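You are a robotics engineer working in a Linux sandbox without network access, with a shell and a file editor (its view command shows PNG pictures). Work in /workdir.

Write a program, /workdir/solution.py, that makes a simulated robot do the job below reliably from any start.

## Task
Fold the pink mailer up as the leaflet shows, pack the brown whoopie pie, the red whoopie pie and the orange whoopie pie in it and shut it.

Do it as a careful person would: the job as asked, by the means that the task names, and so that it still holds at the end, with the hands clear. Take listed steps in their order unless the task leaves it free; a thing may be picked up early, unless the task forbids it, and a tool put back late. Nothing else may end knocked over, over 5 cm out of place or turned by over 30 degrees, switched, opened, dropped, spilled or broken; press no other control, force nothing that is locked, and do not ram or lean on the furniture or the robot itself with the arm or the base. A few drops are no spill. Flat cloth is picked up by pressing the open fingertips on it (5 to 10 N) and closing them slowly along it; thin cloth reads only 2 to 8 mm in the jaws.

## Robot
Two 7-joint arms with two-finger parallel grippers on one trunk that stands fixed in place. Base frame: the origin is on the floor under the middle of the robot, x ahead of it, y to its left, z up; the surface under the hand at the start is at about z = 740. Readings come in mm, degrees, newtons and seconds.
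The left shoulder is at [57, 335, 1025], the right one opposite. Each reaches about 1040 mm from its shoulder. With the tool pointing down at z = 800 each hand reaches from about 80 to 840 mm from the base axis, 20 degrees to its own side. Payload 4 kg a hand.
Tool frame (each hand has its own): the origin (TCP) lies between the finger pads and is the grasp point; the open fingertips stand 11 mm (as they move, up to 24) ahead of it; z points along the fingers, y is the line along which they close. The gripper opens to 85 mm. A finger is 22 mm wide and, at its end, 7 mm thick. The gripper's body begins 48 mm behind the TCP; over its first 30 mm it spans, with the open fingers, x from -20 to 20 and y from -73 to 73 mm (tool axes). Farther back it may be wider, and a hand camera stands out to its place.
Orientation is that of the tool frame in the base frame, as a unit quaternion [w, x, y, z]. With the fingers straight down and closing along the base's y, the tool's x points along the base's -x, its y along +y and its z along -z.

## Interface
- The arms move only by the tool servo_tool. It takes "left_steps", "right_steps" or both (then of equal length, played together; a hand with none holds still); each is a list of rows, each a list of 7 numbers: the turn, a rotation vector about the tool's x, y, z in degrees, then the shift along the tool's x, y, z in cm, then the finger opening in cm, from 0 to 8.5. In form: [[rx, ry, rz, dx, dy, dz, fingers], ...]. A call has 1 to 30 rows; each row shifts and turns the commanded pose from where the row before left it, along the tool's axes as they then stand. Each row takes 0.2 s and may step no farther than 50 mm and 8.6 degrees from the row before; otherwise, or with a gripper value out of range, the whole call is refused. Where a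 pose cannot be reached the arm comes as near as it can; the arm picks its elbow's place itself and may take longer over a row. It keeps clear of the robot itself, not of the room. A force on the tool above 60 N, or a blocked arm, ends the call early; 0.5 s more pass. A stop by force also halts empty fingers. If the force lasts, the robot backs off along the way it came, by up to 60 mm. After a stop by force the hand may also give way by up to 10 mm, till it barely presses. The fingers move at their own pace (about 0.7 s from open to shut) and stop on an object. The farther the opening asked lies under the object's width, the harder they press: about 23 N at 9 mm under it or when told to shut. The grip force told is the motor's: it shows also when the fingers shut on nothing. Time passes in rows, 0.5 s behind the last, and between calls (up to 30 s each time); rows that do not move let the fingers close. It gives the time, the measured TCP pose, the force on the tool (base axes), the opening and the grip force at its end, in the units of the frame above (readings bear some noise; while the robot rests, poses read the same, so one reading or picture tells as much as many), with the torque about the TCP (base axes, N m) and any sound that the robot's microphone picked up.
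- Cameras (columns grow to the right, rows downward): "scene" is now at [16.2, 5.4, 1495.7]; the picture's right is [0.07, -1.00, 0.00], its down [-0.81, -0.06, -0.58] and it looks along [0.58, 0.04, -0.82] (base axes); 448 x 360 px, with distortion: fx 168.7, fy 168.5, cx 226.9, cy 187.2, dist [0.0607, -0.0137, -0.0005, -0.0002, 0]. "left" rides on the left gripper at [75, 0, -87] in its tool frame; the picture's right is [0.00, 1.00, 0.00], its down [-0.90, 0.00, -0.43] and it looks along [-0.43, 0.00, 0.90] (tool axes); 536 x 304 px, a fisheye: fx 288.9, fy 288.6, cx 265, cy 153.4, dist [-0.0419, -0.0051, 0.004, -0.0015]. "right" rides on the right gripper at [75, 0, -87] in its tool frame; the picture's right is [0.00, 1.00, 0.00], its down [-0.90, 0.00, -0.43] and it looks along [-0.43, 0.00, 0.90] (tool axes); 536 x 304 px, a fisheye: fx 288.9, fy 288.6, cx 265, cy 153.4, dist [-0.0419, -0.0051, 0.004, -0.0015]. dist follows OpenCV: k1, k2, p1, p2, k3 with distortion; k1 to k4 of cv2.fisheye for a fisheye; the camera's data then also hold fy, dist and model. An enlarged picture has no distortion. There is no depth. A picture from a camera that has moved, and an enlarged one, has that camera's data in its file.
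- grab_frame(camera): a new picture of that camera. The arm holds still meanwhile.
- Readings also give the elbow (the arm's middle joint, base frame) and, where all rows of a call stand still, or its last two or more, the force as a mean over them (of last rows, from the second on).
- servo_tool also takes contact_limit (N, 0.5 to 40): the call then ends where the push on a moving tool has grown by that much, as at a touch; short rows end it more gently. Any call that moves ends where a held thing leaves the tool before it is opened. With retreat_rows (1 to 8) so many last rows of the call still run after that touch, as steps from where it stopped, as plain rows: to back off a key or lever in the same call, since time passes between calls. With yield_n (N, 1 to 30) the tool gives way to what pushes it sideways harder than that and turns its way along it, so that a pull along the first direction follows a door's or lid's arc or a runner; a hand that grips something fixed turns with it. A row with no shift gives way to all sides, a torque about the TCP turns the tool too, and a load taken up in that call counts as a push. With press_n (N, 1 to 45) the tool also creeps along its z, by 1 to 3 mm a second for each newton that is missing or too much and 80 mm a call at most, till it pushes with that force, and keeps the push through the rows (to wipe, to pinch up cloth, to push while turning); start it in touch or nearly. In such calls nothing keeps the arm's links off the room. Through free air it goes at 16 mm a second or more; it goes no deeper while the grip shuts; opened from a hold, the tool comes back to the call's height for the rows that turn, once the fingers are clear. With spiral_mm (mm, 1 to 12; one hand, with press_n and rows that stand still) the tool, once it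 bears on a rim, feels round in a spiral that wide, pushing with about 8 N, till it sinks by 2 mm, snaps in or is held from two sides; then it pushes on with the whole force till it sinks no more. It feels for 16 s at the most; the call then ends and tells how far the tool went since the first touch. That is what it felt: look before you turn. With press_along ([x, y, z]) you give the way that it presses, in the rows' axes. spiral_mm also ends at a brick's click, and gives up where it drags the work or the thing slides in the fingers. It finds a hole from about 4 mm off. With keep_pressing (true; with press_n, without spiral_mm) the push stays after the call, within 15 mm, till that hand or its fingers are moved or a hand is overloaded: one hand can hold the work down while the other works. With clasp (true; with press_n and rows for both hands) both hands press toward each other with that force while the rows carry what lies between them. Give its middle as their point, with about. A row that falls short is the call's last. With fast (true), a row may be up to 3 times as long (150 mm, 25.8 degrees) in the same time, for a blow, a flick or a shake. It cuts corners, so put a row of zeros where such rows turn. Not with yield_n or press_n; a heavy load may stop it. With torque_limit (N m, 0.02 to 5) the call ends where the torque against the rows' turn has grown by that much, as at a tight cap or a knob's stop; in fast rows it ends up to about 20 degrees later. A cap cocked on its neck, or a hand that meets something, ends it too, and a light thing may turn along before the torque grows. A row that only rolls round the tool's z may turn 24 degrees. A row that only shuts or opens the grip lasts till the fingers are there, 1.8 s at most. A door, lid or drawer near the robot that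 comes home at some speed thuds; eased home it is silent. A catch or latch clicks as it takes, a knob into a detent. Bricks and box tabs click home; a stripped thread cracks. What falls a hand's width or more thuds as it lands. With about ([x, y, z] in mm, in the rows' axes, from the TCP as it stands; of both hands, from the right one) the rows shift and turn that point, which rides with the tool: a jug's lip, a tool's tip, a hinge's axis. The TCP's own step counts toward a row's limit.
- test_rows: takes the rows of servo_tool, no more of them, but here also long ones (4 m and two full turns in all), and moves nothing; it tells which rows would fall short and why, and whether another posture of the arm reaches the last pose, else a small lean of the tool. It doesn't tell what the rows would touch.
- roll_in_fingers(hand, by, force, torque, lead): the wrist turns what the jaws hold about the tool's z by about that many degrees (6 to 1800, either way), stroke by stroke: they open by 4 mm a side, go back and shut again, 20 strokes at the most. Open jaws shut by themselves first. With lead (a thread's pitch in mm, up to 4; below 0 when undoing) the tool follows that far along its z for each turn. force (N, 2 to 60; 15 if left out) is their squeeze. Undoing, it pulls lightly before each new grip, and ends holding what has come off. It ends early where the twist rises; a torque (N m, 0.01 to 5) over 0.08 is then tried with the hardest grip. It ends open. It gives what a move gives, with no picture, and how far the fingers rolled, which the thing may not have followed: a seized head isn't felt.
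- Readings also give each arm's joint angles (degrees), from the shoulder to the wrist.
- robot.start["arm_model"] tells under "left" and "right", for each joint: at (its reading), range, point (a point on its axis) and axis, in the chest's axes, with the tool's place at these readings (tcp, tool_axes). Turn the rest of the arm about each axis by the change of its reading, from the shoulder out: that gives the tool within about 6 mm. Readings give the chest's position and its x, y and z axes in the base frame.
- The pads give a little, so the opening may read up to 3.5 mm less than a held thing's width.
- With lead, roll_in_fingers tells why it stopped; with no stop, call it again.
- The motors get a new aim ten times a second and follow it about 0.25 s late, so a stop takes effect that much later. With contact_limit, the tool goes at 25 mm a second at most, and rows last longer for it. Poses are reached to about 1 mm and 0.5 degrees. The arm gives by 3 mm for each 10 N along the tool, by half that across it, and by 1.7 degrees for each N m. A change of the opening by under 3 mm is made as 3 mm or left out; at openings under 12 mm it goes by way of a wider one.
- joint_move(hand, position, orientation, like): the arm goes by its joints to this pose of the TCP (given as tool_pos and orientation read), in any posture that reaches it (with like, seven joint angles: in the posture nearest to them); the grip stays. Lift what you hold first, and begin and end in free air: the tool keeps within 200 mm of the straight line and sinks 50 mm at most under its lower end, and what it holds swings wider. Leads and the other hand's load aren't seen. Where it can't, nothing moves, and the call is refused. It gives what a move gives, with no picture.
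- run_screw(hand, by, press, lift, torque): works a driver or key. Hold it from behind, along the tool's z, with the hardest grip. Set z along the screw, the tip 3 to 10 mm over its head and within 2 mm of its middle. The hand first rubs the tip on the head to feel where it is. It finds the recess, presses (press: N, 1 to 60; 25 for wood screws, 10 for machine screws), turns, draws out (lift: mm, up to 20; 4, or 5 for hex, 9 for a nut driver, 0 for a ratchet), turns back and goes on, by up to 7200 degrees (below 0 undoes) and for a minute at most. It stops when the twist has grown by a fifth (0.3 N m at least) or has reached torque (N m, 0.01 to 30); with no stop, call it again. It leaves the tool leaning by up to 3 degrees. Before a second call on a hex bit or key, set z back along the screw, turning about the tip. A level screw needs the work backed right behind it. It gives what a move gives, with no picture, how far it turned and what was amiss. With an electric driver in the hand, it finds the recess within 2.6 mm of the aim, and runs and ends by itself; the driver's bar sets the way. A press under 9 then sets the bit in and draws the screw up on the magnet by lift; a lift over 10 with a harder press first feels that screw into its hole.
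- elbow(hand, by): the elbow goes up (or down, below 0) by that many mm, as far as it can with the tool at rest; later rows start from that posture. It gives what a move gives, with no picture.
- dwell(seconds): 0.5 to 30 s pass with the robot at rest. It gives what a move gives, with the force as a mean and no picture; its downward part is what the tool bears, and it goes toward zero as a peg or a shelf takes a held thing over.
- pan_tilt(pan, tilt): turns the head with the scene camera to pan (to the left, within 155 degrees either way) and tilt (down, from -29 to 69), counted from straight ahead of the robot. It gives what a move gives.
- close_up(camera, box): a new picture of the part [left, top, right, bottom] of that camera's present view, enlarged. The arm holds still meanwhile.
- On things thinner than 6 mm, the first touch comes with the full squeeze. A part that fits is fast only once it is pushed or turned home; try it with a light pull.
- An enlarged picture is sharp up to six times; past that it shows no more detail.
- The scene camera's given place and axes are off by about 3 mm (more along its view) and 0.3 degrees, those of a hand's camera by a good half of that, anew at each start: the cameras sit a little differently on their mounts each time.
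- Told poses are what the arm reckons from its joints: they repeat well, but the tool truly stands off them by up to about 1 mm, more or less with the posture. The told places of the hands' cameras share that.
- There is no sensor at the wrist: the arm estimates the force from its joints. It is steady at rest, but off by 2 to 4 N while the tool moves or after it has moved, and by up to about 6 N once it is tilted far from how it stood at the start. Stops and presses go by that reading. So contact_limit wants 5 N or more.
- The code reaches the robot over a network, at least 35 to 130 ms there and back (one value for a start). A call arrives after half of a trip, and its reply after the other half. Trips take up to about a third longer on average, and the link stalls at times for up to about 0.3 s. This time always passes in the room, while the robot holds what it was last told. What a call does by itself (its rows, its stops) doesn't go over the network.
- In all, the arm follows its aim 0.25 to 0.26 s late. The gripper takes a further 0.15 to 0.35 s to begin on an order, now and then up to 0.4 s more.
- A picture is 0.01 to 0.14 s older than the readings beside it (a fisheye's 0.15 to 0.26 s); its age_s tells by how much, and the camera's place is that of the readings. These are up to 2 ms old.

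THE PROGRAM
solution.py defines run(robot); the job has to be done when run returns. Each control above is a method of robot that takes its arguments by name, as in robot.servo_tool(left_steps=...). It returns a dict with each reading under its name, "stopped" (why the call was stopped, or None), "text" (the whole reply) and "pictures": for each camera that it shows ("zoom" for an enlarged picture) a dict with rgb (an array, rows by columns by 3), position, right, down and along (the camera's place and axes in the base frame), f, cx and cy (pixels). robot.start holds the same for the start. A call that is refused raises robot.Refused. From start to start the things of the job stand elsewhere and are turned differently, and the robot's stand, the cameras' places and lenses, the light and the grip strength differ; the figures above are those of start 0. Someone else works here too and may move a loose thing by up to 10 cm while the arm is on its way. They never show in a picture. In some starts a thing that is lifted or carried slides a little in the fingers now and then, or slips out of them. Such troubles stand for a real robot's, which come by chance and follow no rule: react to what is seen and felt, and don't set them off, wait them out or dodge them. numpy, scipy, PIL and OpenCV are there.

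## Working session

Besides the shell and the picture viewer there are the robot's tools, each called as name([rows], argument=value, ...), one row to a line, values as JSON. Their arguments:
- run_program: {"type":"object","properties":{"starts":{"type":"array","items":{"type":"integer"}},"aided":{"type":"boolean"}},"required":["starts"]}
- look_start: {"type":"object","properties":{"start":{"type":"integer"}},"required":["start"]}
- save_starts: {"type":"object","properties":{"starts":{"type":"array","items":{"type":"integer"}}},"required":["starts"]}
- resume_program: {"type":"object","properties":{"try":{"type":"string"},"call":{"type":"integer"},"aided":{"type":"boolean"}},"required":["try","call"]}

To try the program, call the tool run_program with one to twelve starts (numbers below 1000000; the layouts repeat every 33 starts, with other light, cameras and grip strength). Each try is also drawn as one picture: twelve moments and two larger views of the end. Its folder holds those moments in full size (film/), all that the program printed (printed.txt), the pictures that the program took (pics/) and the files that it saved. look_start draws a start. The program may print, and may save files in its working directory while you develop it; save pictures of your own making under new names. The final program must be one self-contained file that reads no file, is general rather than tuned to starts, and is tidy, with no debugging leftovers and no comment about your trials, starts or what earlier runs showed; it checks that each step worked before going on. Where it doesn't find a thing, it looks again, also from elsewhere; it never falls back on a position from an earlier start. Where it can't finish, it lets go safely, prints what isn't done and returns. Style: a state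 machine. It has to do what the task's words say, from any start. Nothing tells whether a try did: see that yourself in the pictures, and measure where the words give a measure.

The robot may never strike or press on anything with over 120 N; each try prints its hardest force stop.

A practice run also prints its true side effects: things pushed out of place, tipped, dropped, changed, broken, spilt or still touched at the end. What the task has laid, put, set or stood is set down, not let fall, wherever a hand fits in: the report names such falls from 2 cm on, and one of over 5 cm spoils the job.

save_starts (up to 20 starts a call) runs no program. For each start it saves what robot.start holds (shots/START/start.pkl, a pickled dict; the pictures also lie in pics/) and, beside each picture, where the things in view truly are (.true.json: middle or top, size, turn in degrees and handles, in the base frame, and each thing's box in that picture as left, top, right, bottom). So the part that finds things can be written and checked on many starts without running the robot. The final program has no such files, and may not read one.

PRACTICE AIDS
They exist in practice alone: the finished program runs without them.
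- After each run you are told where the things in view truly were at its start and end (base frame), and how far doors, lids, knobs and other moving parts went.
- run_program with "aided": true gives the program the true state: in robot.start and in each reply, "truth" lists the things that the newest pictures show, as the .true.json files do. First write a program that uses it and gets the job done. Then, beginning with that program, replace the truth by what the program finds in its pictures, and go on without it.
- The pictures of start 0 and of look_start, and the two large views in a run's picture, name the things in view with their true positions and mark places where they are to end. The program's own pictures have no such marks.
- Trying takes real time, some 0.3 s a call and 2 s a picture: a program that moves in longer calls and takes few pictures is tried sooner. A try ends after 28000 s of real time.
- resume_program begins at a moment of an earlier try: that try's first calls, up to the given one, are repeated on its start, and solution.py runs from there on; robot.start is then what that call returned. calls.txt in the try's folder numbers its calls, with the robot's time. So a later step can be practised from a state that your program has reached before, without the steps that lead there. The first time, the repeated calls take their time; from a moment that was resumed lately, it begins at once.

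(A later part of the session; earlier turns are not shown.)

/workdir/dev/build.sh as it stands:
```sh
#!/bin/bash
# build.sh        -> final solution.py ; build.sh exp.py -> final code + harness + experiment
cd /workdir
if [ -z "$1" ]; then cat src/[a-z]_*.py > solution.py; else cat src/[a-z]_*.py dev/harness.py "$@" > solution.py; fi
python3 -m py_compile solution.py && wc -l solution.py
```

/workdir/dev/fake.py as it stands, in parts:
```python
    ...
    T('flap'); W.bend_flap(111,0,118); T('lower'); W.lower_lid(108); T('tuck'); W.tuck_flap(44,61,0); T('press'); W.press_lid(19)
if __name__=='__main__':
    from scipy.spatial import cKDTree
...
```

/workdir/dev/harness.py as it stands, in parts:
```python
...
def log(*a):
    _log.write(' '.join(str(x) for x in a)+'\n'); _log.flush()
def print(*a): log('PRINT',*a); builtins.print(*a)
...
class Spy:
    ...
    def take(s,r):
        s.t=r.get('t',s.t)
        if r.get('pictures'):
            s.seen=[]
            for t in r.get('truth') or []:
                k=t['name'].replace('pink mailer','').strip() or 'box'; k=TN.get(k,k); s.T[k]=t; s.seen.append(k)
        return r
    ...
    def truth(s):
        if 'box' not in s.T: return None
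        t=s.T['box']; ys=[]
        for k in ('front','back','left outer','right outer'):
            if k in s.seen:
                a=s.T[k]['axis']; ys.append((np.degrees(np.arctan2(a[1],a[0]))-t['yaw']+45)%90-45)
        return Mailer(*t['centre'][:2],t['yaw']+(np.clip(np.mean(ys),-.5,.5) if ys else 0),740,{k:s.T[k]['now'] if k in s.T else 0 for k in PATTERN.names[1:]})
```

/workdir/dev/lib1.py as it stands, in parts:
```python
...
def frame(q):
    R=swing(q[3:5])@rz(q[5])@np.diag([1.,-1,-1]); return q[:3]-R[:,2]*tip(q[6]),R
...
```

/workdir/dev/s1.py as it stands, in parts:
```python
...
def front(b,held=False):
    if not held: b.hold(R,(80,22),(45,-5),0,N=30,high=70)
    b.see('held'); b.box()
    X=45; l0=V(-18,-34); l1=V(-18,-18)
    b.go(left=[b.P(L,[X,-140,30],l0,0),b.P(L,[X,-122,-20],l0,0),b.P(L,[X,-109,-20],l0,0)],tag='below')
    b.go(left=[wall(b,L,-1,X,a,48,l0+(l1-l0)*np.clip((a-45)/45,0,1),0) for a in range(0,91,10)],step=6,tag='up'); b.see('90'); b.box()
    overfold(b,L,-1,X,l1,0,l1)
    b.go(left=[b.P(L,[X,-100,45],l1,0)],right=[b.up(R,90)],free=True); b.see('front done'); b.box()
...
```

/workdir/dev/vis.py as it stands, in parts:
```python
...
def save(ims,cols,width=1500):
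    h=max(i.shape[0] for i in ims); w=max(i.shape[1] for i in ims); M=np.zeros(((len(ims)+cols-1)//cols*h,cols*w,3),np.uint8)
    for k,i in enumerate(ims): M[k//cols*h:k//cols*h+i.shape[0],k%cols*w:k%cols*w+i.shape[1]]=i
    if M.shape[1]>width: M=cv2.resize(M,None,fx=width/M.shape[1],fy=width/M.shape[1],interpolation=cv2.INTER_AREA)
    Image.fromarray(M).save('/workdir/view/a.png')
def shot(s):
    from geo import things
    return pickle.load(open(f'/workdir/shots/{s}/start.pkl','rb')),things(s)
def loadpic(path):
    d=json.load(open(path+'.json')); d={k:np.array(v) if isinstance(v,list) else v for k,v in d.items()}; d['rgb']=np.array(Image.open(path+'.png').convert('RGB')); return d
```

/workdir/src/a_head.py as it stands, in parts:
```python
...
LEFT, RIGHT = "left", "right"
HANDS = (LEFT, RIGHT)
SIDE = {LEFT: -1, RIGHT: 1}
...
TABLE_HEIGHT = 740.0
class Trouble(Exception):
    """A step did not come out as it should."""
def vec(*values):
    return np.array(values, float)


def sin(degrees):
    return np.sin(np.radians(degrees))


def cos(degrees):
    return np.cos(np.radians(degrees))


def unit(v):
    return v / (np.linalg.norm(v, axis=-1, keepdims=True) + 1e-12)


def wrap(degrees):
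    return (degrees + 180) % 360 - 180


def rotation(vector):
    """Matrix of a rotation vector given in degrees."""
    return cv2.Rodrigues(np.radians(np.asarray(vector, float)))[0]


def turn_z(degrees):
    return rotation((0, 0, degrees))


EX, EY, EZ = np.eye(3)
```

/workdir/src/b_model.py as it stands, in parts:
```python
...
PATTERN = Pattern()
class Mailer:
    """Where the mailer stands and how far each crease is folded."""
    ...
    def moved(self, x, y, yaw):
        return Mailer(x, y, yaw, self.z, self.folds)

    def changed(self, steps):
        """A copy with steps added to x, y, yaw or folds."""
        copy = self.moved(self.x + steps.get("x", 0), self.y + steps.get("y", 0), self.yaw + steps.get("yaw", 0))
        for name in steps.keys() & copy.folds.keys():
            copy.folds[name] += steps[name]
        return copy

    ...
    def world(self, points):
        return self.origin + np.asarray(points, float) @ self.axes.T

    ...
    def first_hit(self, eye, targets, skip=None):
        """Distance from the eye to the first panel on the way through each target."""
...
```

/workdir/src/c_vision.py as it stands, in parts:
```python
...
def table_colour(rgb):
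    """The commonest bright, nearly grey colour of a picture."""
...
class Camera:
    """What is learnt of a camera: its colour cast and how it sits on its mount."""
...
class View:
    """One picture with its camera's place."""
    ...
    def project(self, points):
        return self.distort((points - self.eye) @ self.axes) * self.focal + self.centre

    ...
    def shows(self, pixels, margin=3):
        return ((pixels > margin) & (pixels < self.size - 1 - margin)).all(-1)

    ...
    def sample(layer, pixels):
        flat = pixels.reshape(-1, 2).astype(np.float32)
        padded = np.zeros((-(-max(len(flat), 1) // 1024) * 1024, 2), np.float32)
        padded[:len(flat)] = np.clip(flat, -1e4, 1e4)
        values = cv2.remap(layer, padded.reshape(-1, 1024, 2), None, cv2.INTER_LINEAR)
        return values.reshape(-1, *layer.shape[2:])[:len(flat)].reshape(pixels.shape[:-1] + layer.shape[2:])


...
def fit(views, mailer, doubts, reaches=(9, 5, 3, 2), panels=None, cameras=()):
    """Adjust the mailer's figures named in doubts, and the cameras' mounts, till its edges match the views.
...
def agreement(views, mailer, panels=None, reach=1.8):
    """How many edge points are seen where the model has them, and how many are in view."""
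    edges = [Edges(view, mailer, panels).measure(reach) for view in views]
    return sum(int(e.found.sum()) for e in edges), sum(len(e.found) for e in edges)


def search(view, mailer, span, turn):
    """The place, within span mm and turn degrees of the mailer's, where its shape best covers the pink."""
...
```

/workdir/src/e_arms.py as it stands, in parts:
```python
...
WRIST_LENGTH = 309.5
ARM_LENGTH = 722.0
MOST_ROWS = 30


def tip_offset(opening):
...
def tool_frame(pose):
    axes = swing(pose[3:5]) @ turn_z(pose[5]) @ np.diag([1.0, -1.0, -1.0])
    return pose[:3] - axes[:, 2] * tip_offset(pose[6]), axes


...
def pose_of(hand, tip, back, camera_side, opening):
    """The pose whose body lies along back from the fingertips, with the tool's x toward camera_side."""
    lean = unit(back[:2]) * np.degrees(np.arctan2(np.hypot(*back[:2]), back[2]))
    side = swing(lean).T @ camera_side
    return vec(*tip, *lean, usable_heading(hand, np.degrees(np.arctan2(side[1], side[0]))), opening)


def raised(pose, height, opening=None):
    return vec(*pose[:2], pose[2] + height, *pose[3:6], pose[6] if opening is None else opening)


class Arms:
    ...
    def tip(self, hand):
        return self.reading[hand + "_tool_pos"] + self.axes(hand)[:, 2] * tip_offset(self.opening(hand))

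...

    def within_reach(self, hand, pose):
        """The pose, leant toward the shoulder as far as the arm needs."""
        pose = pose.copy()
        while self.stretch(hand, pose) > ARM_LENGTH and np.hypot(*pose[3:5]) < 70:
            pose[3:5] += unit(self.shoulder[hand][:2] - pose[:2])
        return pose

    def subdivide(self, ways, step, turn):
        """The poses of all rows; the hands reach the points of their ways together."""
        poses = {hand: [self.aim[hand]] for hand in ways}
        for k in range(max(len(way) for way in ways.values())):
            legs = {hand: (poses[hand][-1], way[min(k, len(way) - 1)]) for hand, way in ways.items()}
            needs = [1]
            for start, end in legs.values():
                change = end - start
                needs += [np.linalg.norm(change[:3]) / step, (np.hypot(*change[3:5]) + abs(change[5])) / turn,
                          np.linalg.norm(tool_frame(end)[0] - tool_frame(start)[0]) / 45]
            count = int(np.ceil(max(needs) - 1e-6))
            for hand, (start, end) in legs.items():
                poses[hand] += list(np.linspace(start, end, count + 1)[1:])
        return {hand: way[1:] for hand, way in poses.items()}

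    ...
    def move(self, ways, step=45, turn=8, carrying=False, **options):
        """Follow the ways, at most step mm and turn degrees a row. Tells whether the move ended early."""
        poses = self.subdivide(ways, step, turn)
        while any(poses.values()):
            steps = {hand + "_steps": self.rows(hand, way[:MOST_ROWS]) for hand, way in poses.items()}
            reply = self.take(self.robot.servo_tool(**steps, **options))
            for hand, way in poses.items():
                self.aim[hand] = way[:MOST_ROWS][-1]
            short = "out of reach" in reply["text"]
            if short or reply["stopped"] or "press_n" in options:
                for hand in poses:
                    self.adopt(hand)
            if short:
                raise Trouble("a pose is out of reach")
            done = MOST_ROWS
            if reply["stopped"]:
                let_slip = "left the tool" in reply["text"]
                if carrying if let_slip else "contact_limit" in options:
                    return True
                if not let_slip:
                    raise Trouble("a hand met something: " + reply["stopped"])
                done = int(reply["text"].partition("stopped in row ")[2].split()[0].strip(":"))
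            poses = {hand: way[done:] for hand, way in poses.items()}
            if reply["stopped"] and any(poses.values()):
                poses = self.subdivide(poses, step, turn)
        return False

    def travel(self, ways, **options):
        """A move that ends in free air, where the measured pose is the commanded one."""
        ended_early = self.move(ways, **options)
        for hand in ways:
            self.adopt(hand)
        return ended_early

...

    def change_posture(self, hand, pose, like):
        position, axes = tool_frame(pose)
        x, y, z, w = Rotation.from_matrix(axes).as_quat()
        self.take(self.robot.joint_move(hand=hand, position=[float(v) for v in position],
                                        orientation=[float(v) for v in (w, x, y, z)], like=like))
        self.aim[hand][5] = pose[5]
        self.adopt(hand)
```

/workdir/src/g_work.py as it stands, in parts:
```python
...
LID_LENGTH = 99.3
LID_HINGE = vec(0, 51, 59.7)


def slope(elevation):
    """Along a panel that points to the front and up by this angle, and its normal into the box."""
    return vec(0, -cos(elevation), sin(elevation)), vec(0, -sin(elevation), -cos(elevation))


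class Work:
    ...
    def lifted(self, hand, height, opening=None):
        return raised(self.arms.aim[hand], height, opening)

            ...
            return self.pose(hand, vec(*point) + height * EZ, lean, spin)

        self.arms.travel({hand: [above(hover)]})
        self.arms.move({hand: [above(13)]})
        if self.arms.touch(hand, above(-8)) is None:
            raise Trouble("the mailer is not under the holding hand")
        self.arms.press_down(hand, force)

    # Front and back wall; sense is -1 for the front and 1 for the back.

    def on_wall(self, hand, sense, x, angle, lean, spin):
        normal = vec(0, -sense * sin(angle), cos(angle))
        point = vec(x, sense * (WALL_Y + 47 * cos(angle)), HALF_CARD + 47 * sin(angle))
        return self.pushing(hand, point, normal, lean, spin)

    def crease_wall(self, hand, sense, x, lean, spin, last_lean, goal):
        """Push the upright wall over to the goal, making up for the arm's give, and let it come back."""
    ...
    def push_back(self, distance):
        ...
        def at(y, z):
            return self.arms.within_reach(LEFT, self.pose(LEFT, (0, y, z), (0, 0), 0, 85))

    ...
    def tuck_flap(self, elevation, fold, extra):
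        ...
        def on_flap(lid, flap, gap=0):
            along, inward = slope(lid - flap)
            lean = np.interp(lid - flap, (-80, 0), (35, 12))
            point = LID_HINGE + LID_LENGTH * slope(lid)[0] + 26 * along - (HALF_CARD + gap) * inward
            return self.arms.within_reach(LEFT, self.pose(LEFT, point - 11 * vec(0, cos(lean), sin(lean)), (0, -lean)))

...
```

View /workdir/view/a.png

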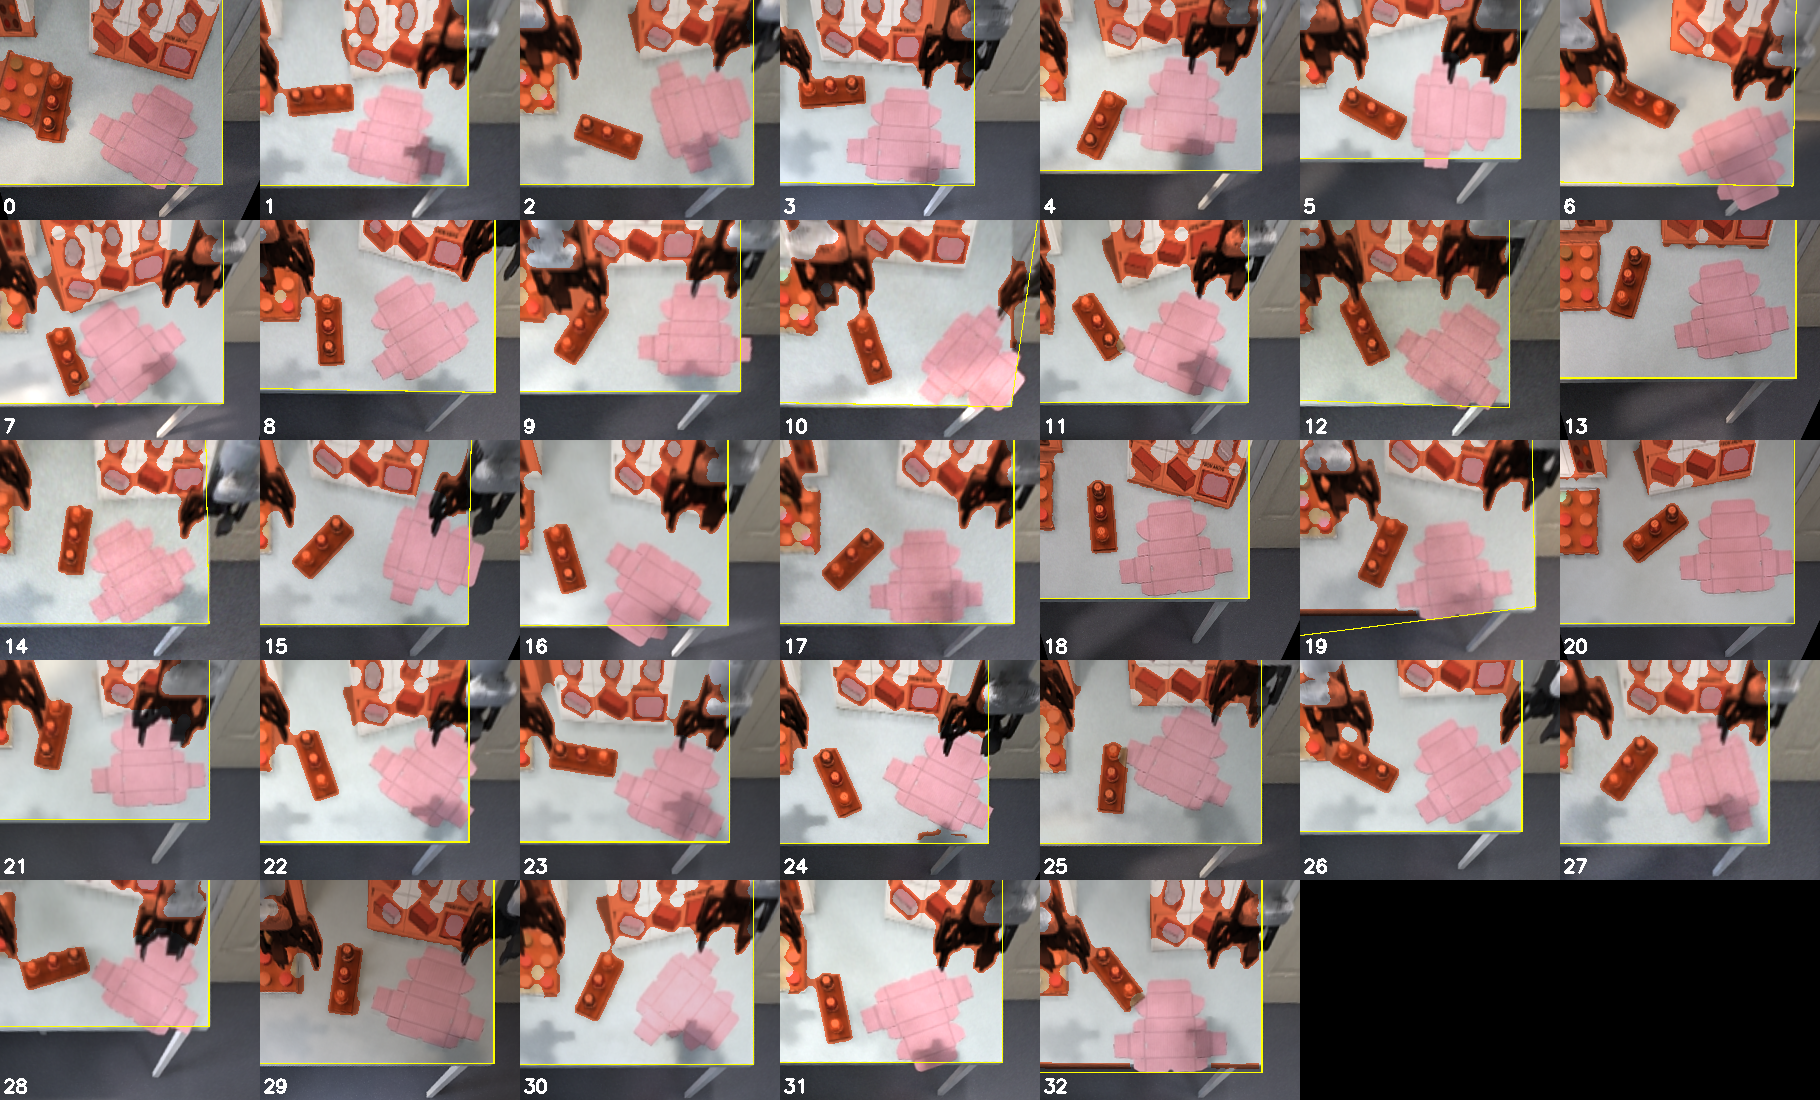

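```bash
cd /workdir && cat > src/d_table.py <<'EOF'


# ---------------------------------------------------------------------------------------------------
# The table, and where the mailer can go on it
# ---------------------------------------------------------------------------------------------------

def table_edge(view, height, inward, offsets, stations):
    """The line along which the bright table top ends, as its inward normal and its offset, or None."""
    best = (0.04, None)
    for angle in np.arange(-8, 8.1, 0.5):
        normal = turn_z(angle) @ inward
        line = offsets[:, None, None] * normal + stations[:, None] * np.cross(EZ, normal) + height * EZ
        pixels = np.array([view.project(line + depth * normal) for depth in (-3, 4, 20)])
        outside, rim, top = np.log(view.sample(view.green, pixels) + 1e-3)
        drop = np.minimum(np.minimum(rim, top) - outside, 0.5) - np.minimum(2 * np.abs(rim - top), 0.5)
        bare = (top > -0.6) & (view.sample(view.pinkness, pixels[1:]).max(0) < 0.4) & view.shows(pixels[0])
        scores = np.where(bare, np.maximum(drop, 0), 0).mean(1)
        if scores.max() > best[0]:
            best = (scores.max(), (normal, offsets[scores.argmax()]))
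    return best[1]


class Table:
    """The table seen from above: its near edges and how far each spot lies from what stands on it."""

    CORNER = vec(200, -600)
    CELLS = (220, 260)
    CELL = 4.0

    def __init__(self, view, mailer):
        self.front = table_edge(view, mailer.z, EX, np.arange(260, 620, 1.5), np.arange(-400, 150, 10))
        if self.front is None:
            raise Trouble("the table's front edge is not to be seen")
        self.right = table_edge(view, mailer.z, EY, np.arange(-580, -200, 2), -self.front[1] - np.arange(20, 440, 8))
        cells = np.stack(np.meshgrid(*map(np.arange, self.CELLS)), -1)
        spots = np.dstack([self.CORNER + self.CELL * cells, np.full(cells.shape[:2], mailer.z)])
        pixels = view.project(spots)
        colour = np.log(cv2.GaussianBlur(view.sample(view.rgb, pixels), (0, 0), 0.8) + 0.05)
        contrast = cv2.morphologyEx(colour, cv2.MORPH_GRADIENT, np.ones((3, 3))).max(-1)
        card = np.isfinite(mailer.first_hit(view.eye, spots.reshape(-1, 3))).reshape(contrast.shape)
        ignored = (cv2.dilate(card.astype(np.uint8), np.ones((7, 7))) > 0) | (self.margin(spots) < 20)
        taken = ((contrast > 0.14) & view.shows(pixels) & ~ignored).astype(np.uint8)
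        _, labels, stats, _ = cv2.connectedComponentsWithStats(taken)
        taken &= stats[labels, cv2.CC_STAT_AREA] > 60
        taken = cv2.morphologyEx(taken, cv2.MORPH_CLOSE, cv2.getStructuringElement(cv2.MORPH_ELLIPSE, (15, 15)))
        outside, inside = (cv2.distanceTransform(mask, cv2.DIST_L2, 5) for mask in (1 - taken, taken))
        self.distances = (np.minimum(outside, 100) - inside + 1) * self.CELL

    def margin(self, points):
        """How far points lie inside the table's edges."""
        return np.min([points @ normal - offset for normal, offset in filter(None, (self.front, self.right))], 0)

    def room(self, points):
        """How far points lie from the nearest thing on the table; below zero within it."""
        cells = (points[..., :2] - self.CORNER) / self.CELL
        return View.sample(self.distances, np.clip(cells, 0, vec(*self.CELLS) - 1))

    def crowding(self, mailer, xs, ys):
        """How deep things reach into a rectangle of the mailer's frame."""
        spots = np.stack(np.meshgrid(np.linspace(*xs, 24), np.linspace(*ys, 24), 0), -1).reshape(-1, 3)
        return max(0.0, -float(self.room(mailer.world(spots)).min()))

    def square_place(self, mailer, inset, y):
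        """The mailer with its front to the table's edge and its middle inset mm from it."""
        normal, offset = self.front
        x = (offset + inset - y * normal[1]) / normal[0]
        return mailer.moved(x, y, np.degrees(np.arctan2(normal[1], normal[0])) - 90)

    def bench_inset(self):
        """How far from the edge the box stands once its front wall is up."""
        return max(85, BENCH_X - self.front[1])

    def folding_place(self, mailer):
        """Where the blank lies with its front wall over the edge and the hands have most room round it."""
        def cost(y):
            first, later = (self.square_place(mailer, inset, y) for inset in (52, self.bench_inset()))
            return (self.crowding(first, (-160, 160), (0, 280)) + self.crowding(first, (-245, 245), (-100, 120))
                    + self.crowding(later, (-270, 270), (-140, 140)) + self.crowding(later, (-160, 160), (0, 200))
                    + 0.4 * self.crowding(later, (-330, -270), (-130, 130))
                    + max(0, -self.margin(first.world((130, 0, 0)))) + 0.1 * abs(y - BENCH_Y))

        return self.square_place(mailer, 52, min(np.arange(-330, -100, 5), key=cost))

    def route(self, start, goal):
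        """Places of the flat blank that slide it to a spot with room, turn it there and slide it to the goal."""
        first, last = (vec(*mailer.world(BALANCE)[:2], mailer.yaw) for mailer in (start, goal))
        rim = (PATTERN.point[~PATTERN.creased][::4] - BALANCE)[:, :2] @ (1, 1j)
        spots = np.stack(np.meshgrid(np.arange(-40, 241, 20), np.arange(-200, 201, 20)), -1).reshape(-1, 2)
        spots = np.vstack([first[:2], last[:2] + spots])
        turn = wrap(goal.yaw - start.yaw)
        corners = np.array([(first, (*spot, first[2]), (*spot, first[2] + angle), (*last[:2], first[2] + angle))
                            for spot in spots for angle in (turn, turn - 360 * np.sign(turn))])
        lengths = np.linalg.norm(np.diff(corners, axis=1) * (1, 1, 3), axis=2)
        places = np.linspace(corners[:, :-1], corners[:, 1:], 24, axis=2)
        points = (places[..., :2] @ (1, 1j))[..., None] + np.exp(1j * np.radians(places[..., 2:])) * rim
        squeeze = np.maximum(0, 25 - self.room(np.stack([points.real, points.imag], -1))).max(-1)
        tipping = np.maximum(0, 85 - self.margin(places * (1, 1, 0)))
        best = ((100 + squeeze ** 2 + tipping ** 2).mean(2) * lengths).sum(1).argmin()
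        legs = zip(corners[best], corners[best, 1:], lengths[best])
        way = np.vstack([first] + [np.linspace(a, b, int(length / 12) + 2)[1:] for a, b, length in legs if length])
        return [start.moved(*(vec(x, y, 0) - turn_z(yaw) @ BALANCE)[:2], yaw) for x, y, yaw in way]
EOF
python3 - <<'EOF'
import re
p='/workdir/src/d_table.py'; s=open(p).read()
s=s.replace('''def table_edge(''','''BENCH_X, BENCH_Y = 505, -170  # where both hands reach all round the box
BALANCE = vec(0, 52, 0)  # the flat blank's centre of mass


def table_edge(''',1); open(p,'w').write(s)
EOF
cat > dev/t_table.py <<'EOF'
from vis import *
def tmap(t,v):
    cells=np.stack(np.meshgrid(np.arange(220),np.arange(260)),-1); sp=np.dstack([t.CORNER+4*cells,np.full(cells.shape[:2],740)])
    im=np.clip(v.sample(v.rgb,v.project(sp))*170,0,255).astype(np.uint8)
    im[(t.distances<2)]//=np.array([1,2,3],np.uint8); im[abs(t.margin(sp))<2.1]=(255,255,0)
    return np.ascontiguousarray(im[::-1].transpose(1,0,2)[::-1])
def px(P): c=(P[...,:2]-Table.CORNER)/4; return np.stack([259-c[...,1],219-c[...,0]],-1).round().astype(np.int32)
def drawm(im,m,col):
    for p in px(m.world(PATTERN.point[~PATTERN.creased])): cv2.circle(im,tuple(p),0,col)
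if __name__=='__main__':
    ims=[]
    for s in range(33):
        st,T=shot(s); pic=st['pictures']['scene']
        if s in (0,13,18,20): pic=loadpic(f'/workdir/runs/056_start{s}/pics/006_zoom')
        v=View(pic,Camera('scene')); b=T['pink mailer']; m,_=fit([v],Mailer(*b['centre'][:2],b['yaw'],740),dict(x=10,y=10,yaw=3))
        t0=time.time(); t=Table(v,m); f=lambda e:e and (round(float(np.degrees(np.arctan2(e[0][1],e[0][0])))),float(e[1]))
        g=t.folding_place(m); R=t.route(m,g); rm=[t.room(r.world(PATTERN.point)).min() for r in R]
        print(s,f(t.front),f(t.right),'y',g.y,'turn %.0f n%d room %.0f/%.0f edge %.0f'%(R[-1].yaw-m.yaw,len(R),rm[0],min(rm),min(t.margin(r.world(BALANCE)) for r in R)),'%.1f'%(time.time()-t0)); im=tmap(t,v); cv2.putText(im,str(s),(3,212),0,.6,(255,255,255),2); ims.append(im)
        drawm(im,g,(0,0,255)); drawm(im,t.square_place(m,t.bench_inset(),g.y).changed({}),(0,160,0)); cv2.polylines(im,[px(np.array([r.world(BALANCE) for r in R]))],False,(0,0,0))
    save(ims,7,1900)
EOF
python3 dev/t_table.py | paste - -
```

```text
0 (0, 341.0) (90, -452.0) y -175 turn 30 n16 room 56/54 edge 104 0.6	1 (0, 336.5) (90, -398.0) y -220 turn 13 n19 room 22/22 edge 104 0.3
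2 (0, 339.5) (90, -496.0) y -330 turn 72 n37 room 21/21 edge 104 0.3	3 (0, 344.0) (90, -340.0) y -170 turn 3 n14 room 22/22 edge 104 0.3
4 (0, 396.5) (90, -448.0) y -215 turn 6 n17 room 15/15 edge 104 0.3	5 (0, 443.0) (90, -444.0) y -315 turn 95 n42 room 16/-4 edge 84 0.5
6 (0, 341.0) (90, -496.0) y -330 turn 156 n49 room 45/19 edge 84 0.3	7 (0, 345.5) (90, -456.0) y -245 turn -37 n29 room 16/16 edge 104 0.3
8 (0, 395.0) (90, -498.0) y -230 turn -32 n23 room 68/46 edge 104 0.3	9 (0, 395.0) (90, -442.0) y -200 turn 1 n14 room 21/21 edge 104 0.3
10 (0, 338.0) None y -315 turn 128 n44 room 20/19 edge 104 0.3	11 (0, 348.5) (90, -396.0) y -215 turn 23 n20 room 17/17 edge 104 0.3
12 (-2, 341.0) (90, -400.0) y -250 turn 32 n19 room 30/30 edge 104 0.3	13 (0, 444.5) (90, -506.0) y -170 turn -9 n18 room 60/60 edge 104 0.3
14 (0, 341.0) (90, -400.0) y -235 turn -30 n23 room 19/19 edge 104 0.3	15 (0, 341.0) (90, -398.0) y -210 turn 107 n45 room 16/16 edge 104 0.3
16 (0, 338.0) (90, -392.0) y -170 turn -148 n46 room 82/24 edge 104 0.4	17 (0, 345.5) (90, -496.0) y -300 turn -1 n16 room 30/30 edge 104 0.3
18 (0, 443.0) (90, -398.0) y -205 turn -6 n15 room 20/20 edge 104 0.3	19 (0, 399.5) (90, -506.0) y -285 turn -7 n13 room 54/40 edge 104 0.3
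20 (0, 342.5) (90, -504.0) y -280 turn -3 n18 room 44/44 edge 104 0.3	21 (0, 441.5) (90, -404.0) y -130 turn -3 n13 room 18/18 edge 104 0.3
22 (0, 350.0) (90, -394.0) y -205 turn 34 n24 room 20/20 edge 104 0.3	23 (0, 350.0) (90, -400.0) y -270 turn 24 n20 room 21/21 edge 104 0.5
24 (0, 345.5) (90, -396.0) y -220 turn 27 n22 room 20/-8 edge 104 0.3	25 (0, 345.5) (90, -448.0) y -245 turn 25 n30 room 14/14 edge 104 0.3
26 (0, 393.5) (90, -450.0) y -285 turn -32 n24 room 21/21 edge 104 0.3	27 (0, 344.0) (90, -398.0) y -230 turn -107 n43 room 21/20 edge 104 0.3
28 (0, 491.0) (90, -404.0) y -220 turn 31 n17 room 20/20 edge 104 0.3	29 (0, 344.0) (90, -498.0) y -290 turn 17 n19 room 20/20 edge 104 0.5
30 (0, 339.5) (90, -500.0) y -265 turn 128 n47 room 20/20 edge 104 0.3	31 (0, 348.5) (90, -446.0) y -185 turn 161 n51 room 20/20 edge 104 0.3
32 (0, 339.5) (90, -446.0) y -305 turn -1 n22 room 17/17 edge 104 0.3	
```

View /workdir/view/a.png

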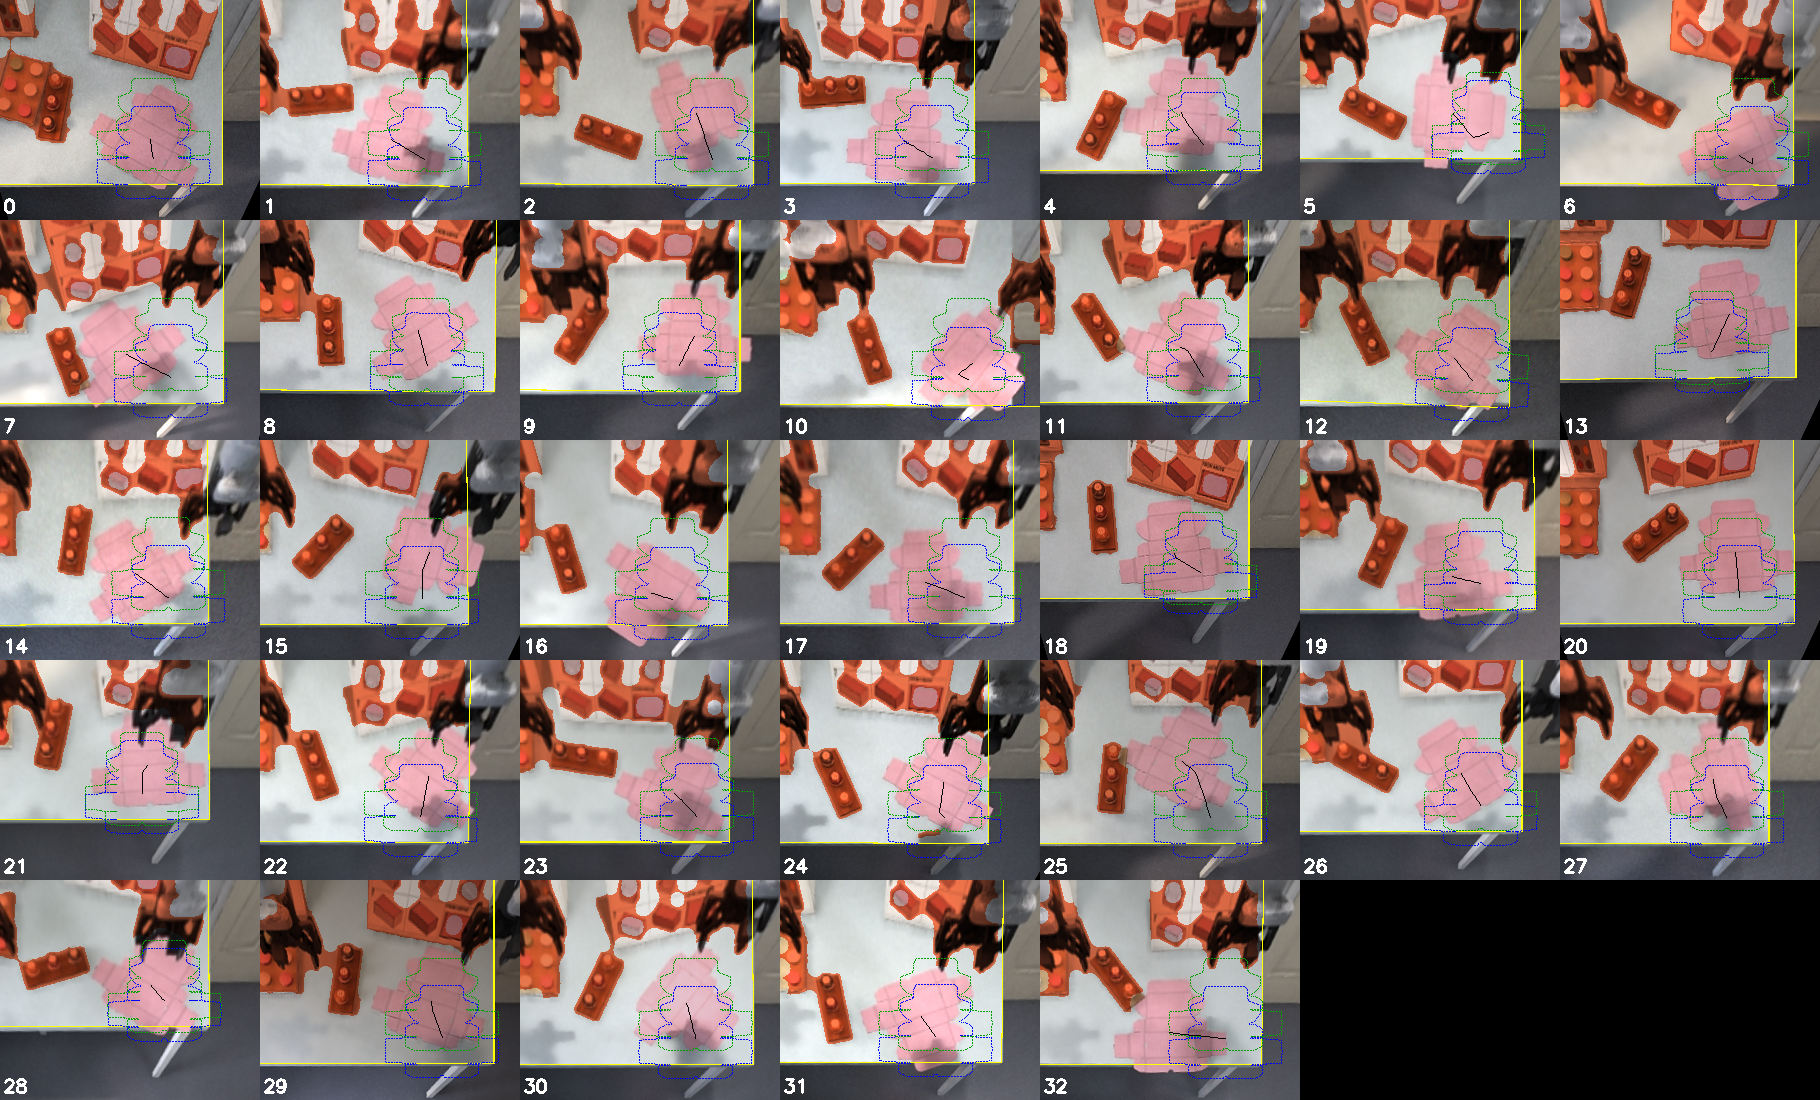

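```bash
cd /workdir && cat runs/056_start0/pics/005_scene.json; echo; cat runs/056_start0/pics/006_zoom.json; echo; for a in "392 -330 505 -170" "497 -315 530 -170" "547 -220 580 -150"; do echo "== $a"; python3 dev/fake.py $a | awk '/!/ || /time/'; done
```

```text
{"position": [17.1, -3.9, 1496.7], "right": [-0.054, -0.9985, 0.0], "down": [-0.8072, 0.0436, -0.5886], "along": [0.5878, -0.0318, -0.8084], "f": 168.7, "cx": 226.9, "cy": 187.2, "fy": 168.5, "dist": [0.0607, -0.0137, -0.0005, -0.0002, 0], "model": "radial", "age_s": 0.03}
{"position": [17.1, -3.9, 1496.7], "right": [-0.054, -0.9985, 0.0], "down": [-0.8072, 0.0437, -0.5886], "along": [0.5878, -0.0318, -0.8084], "f": 348.2, "cx": 206.1, "cy": 174.4, "age_s": 0.03}
== 392 -330 505 -170
time 531.3999999999912 calls 189
under         l 508..577  r 462..743! hands 182
== 497 -315 530 -170
time 528.7999999999909 calls 189
under         l 519..620  r 539..817! hands 182
back          l 513..582  r 565..772! hands 18
== 547 -220 580 -150
time 527.3999999999905 calls 189
under         l 445..599  r 550..812! hands 182
back          l 440..512  r 580..784! hands 18
wing right    l 544..544  r 627..741! hands 130
lower         l 367..549  r 380..747! hands 49
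tuck          l 367..665  r 682..744! hands 59
press         l 367..367  r 522..741! hands 133
```

```bash
cd /workdir && python3 - <<'EOF'
p='src/e_arms.py'; s=open(p).read()
a=s.index('    def within_reach'); b=s.index('    def subdivide')
s=s[:a]+'''    def within_reach(self, hand, pose):
        """The pose, swung about the fingertips as far as the arm's length asks for."""
        for _ in range(35):
            stretch = self.stretch(hand, pose)
            if SHORTEST_ARM <= stretch <= LONGEST_ARM:
                break
            axes = tool_frame(pose)[1]
            pivot = unit(np.cross(self.shoulder[hand] - pose[:3], axes[:, 2]))
            axes = rotation(pivot if stretch > LONGEST_ARM else -pivot) @ axes
            swung = pose_of(hand, pose[:3], -axes[:, 2], axes[:, 0], pose[6])
            swung[5] = pose[5] + wrap(swung[5] - pose[5])
            pose = swung
        return pose

'''+s[b:]
s=s.replace('ARM_LENGTH = 722.0','SHORTEST_ARM, LONGEST_ARM = 262.0, 724.0  # from the shoulder to the wrist')
s=s.replace('''        poses = self.subdivide(ways, step, turn)
        while any''','''        poses = self.subdivide({hand: [self.within_reach(hand, pose) for pose in way] for hand, way in ways.items()},
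                               step, turn)
        while any''')
open(p,'w').write(s)
p='src/g_work.py'; s=open(p).read()
s=s.replace("self.arms.within_reach(LEFT, self.pose(LEFT, (0, y, z), (0, 0), 0, 85))","self.pose(LEFT, (0, y, z), (0, 0), 0, 85)")
s=s.replace("self.arms.within_reach(LEFT, self.pose(LEFT, point - 11 * vec(0, cos(lean), sin(lean)), (0, -lean)))","self.pose(LEFT, point - 11 * vec(0, cos(lean), sin(lean)), (0, -lean))")
s=s.replace('''    # Front and back wall; sense''','''    def park(self, *hands):
        """Take hands up and out of the head camera's sight."""
        self.rise(*hands)
        self.arms.travel({hand: [parking_pose(hand)] for hand in hands})

    def rise(self, *hands, height=150):
        self.arms.travel({hand: [self.lifted(hand, max(0, height - self.tip(hand)[2]))] for hand in hands})

    def hover_over(self, hand, point, sense):
        """Hold the hand's camera over a point of the base frame, from the one side or the other."""
        away = point - self.arms.shoulder[hand]
        heading = np.degrees(np.arctan2(away[1], away[0])) + 90 * sense
        self.arms.travel({hand: [vec(*point + (60 * cos(heading), 60 * sin(heading), 170), 0, 0, heading, 0)]})

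    # Sliding the flat blank, caged between two fingers in opposite notches.

    def cage(self, places, notch, gap, height):
        """The fingers' ways for the blank's places, with the left finger in the given notch."""
        middle, ways = places[len(places) // 2], {}
        for hand in HANDS:
            signs = -SIDE[hand] * np.sign(notch)
            away = middle.world(signs * NOTCH) - self.arms.shoulder[hand]
            bearing = np.degrees(np.arctan2(away[1], away[0]))
            quarters = round(wrap(bearing - middle.yaw) / 90)
            heading = bearing + wrap(middle.yaw + 90 * quarters - bearing)
            point = signs * (NOTCH + ((6.5, 11, 0) if quarters % 2 else (11, 6.5, 0)) + gap) + height * EZ
            ways[hand] = []
            for place in places:
                pose = vec(*place.world(point), 0, 0, heading + place.yaw - middle.yaw, 0)
                pose = self.arms.within_reach(hand, pose)
                ways[hand].append(raised(pose, np.abs(tool_frame(pose)[1][2, :2]) @ (11, 6.5)))
        return ways

    def choose_notch(self, route, table):
        """The notch for the left finger that serves best, and the part of the route for which it serves."""
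        def part(notch):
            crossed = [unit(place.axes @ notch)[1] < cos(75) for place in route] + [True]
            return route[:crossed.index(True)]

        def worth(notch):
            places = part(notch)
            if not places:
                return -np.inf
            poses = np.array(list(self.cage(places, notch, 0, 0).values()))
            room = table.room(route[0].world([1.15 * notch, -1.15 * notch])).min()
            return len(places) - 0.2 * np.hypot(poses[..., 3], poses[..., 4]).max() - 2 * max(0, 22 - room)

        notch = max((NOTCH * (x, y, 0) for x in (-1, 1) for y in (-1, 1)), key=worth)
        return notch, part(notch)

    def over_notches(self, places, notch):
        self.rise(*HANDS, height=110)
        ways = self.cage(places, notch, 12, 110)
        self.arms.travel({hand: ways[hand][:1] for hand in HANDS})

    def slide_blank(self, places, notch):
        def at(index, gap, height):
            return {hand: [way[index]] for hand, way in self.cage(places, notch, gap, height).items()}

        self.arms.move(at(0, 12, 22))
        if self.arms.move(at(0, 12, 4), step=4, contact_limit=7):
            raise Trouble("something lies in a notch of the blank")
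        self.arms.move(at(0, 12, 0), step=4)
        self.arms.move(at(0, 1, 0), step=4)
        self.arms.move(self.cage(places, notch, 1, 0), step=16, turn=5)
        self.arms.move(at(-1, 7, 0), step=4)
        self.arms.travel(at(-1, 12, 110))

    # Front and back wall; sense''')
s=s.replace('''def slope(elevation):''','''NOTCH = vec(147.5, 53, 0)  # the corner between an ear and a side wall


def parking_pose(hand):
    return vec(350, -SIDE[hand] * 420, TABLE_HEIGHT + 260, 0, 0, SIDE[hand] * 90, 0)


def slope(elevation):''').replace("LID_HINGE = vec(0, 51, 59.7)\n\n\nNOTCH","LID_HINGE = vec(0, 51, 59.7)\nNOTCH")
open(p,'w').write(s)
p='src/e_arms.py'; s=open(p).read()
s=s.replace('''    def change_posture(self, hand, pose, like):
''','''    def change_posture(self, hand, pose):
        """Go to the pose by the joints, ending with the elbow up."""
''').replace("like=like))","like=ELBOW_UP))").replace("MOST_ROWS = 30\n","MOST_ROWS = 30\nELBOW_UP = [-70, 5, -58, 108, 4, 70, 100]\n")
open(p,'w').write(s)
EOF
cat > src/f_eyes.py <<'EOF'


class Eyes:
    """Takes pictures with the three cameras."""

    def __init__(self, robot):
        self.robot = robot
        self.cameras = {name: Camera(name) for name in ("scene", *HANDS)}
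        for hand in HANDS:
            self.cameras[hand].grey = table_colour(robot.start["pictures"][hand]["rgb"])
        self.overview = None

    def turn_head(self, pan, tilt):
        self.robot.pan_tilt(pan=pan, tilt=tilt)
        self.overview = View(self.robot.grab_frame(camera="scene")["pictures"]["scene"], Camera("scene"))

    def from_hand(self, hand):
        return View(self.robot.grab_frame(camera=hand)["pictures"][hand], self.cameras[hand])

    def from_head(self, points):
        """The head camera's picture, enlarged till the points just fit in."""
        pixels = np.clip(self.overview.project(np.asarray(points, float)), 0, self.overview.size - 1)
        box = [int(v) for v in (*pixels.min(0), *pixels.max(0) + 1)]
        return View(self.robot.close_up(camera="scene", box=box)["pictures"]["zoom"], self.cameras["scene"])

    def on_mailer(self, mailer, border=25):
        points = mailer.place(PATTERN.panel, PATTERN.point)
        return self.from_head(np.vstack([points + (dx, dy, 0) for dx in (-border, border) for dy in (-border, border)]))
EOF
cat > src/h_job.py <<'EOF'


# ---------------------------------------------------------------------------------------------------
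# The job
# ---------------------------------------------------------------------------------------------------

WORK_AREA = [(x, y, TABLE_HEIGHT) for x in (270, 1000) for y in (-560, 420)]
PLACE_DOUBTS = {"x": 8, "y": 8, "yaw": 3}


class Job(Work):
    def __init__(self, robot):
        super().__init__(robot)
        self.eyes = Eyes(robot)
        self.table = None

    def calibrate(self, hands):
        """Learn how the cameras sit on their mounts from views of the flat blank from opposite sides."""
        views = [self.eyes.on_mailer(self.mailer)]
        for hand in hands:
            for sense in (SIDE[hand], -SIDE[hand]):
                self.hover_over(hand, self.mailer.world(BALANCE) - SIDE[hand] * 90 * EY, sense)
                views.append(self.eyes.from_hand(hand))
            self.park(hand)
        cameras = [self.eyes.cameras[name] for name in ("scene", *hands)]
        self.mailer, _ = fit(views, self.mailer, PLACE_DOUBTS, (12, 8, 5, 3, 2, 2), cameras=cameras)
        return views

    def find_blank(self):
        self.park(*HANDS)
        view = self.eyes.from_head(WORK_AREA)
        rough = search(view, Mailer(560, -150, 0, TABLE_HEIGHT), 240, 180)
        self.mailer, _ = fit([view], rough, PLACE_DOUBTS)
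        return view
EOF
cat > dev/x2.py <<'EOF'
def cmp(r,J,tag):
    t=r.truth(); m=J.mailer
    log(r.n,'t%.0f'%r.t,tag,'est %.1f %.1f %.1f'%(m.x,m.y,m.yaw),'err %.1f %.1f %.1f'%(m.x-t.x,m.y-t.y,wrap(m.yaw-t.yaw)))
def run(robot):
    r=Spy(robot); J=Job(r); J.mailer=Mailer(560,-150,0,740)
    for h in HANDS: J.arms.change_posture(h,parking_pose(h))
    J.eyes.turn_head(-3,54)
    v=J.find_blank(); cmp(r,J,'found'); b0=dict(r.T)
    J.calibrate([RIGHT]); cmp(r,J,'calib')
    T=Table(v,J.mailer); goal=T.folding_place(J.mailer); log('table',T.front,T.right,'goal',goal.x,goal.y,goal.yaw)
    for k in range(6):
        m=J.mailer
        if abs(m.x-goal.x)<6 and abs(m.y-goal.y)<12 and abs(wrap(m.yaw-goal.yaw))<2.5: break
        route=T.route(m,goal); notch,places=J.choose_notch(route,T); log('route',len(route),len(places),notch,'to %.0f %.0f %.0f'%(places[-1].x,places[-1].y,places[-1].yaw))
        J.over_notches(places,notch); J.slide_blank(places,notch); J.mailer=places[-1]
        vs=[J.eyes.on_mailer(J.mailer)]; J.mailer,_=fit(vs,J.mailer,PLACE_DOUBTS,(14,9,5,3,2)); cmp(r,J,'slid %s'%(agreement(vs,J.mailer),))
    J.park(*HANDS); J.calibrate(HANDS); cmp(r,J,'calib2')
    for c in J.eyes.cameras.values(): log(c.name,c.error*[1,1,1,10,10,10])
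    for h in HANDS:
        v=J.eyes.from_head(WORK_AREA); break
    T=Table(v,J.mailer); log('table',T.front,T.right)
    for k in r.T:
        if ('pie' in k or 'board' in k) and k in b0:
            d=np.subtract(r.T[k]['centre'],b0[k]['centre'])
            if abs(d).max()>1: log('moved',k,d)
    pickle.dump(r.T,open('T.pkl','wb'))
EOF
dev/build.sh dev/x2.py
```

```text
1282 solution.py
```

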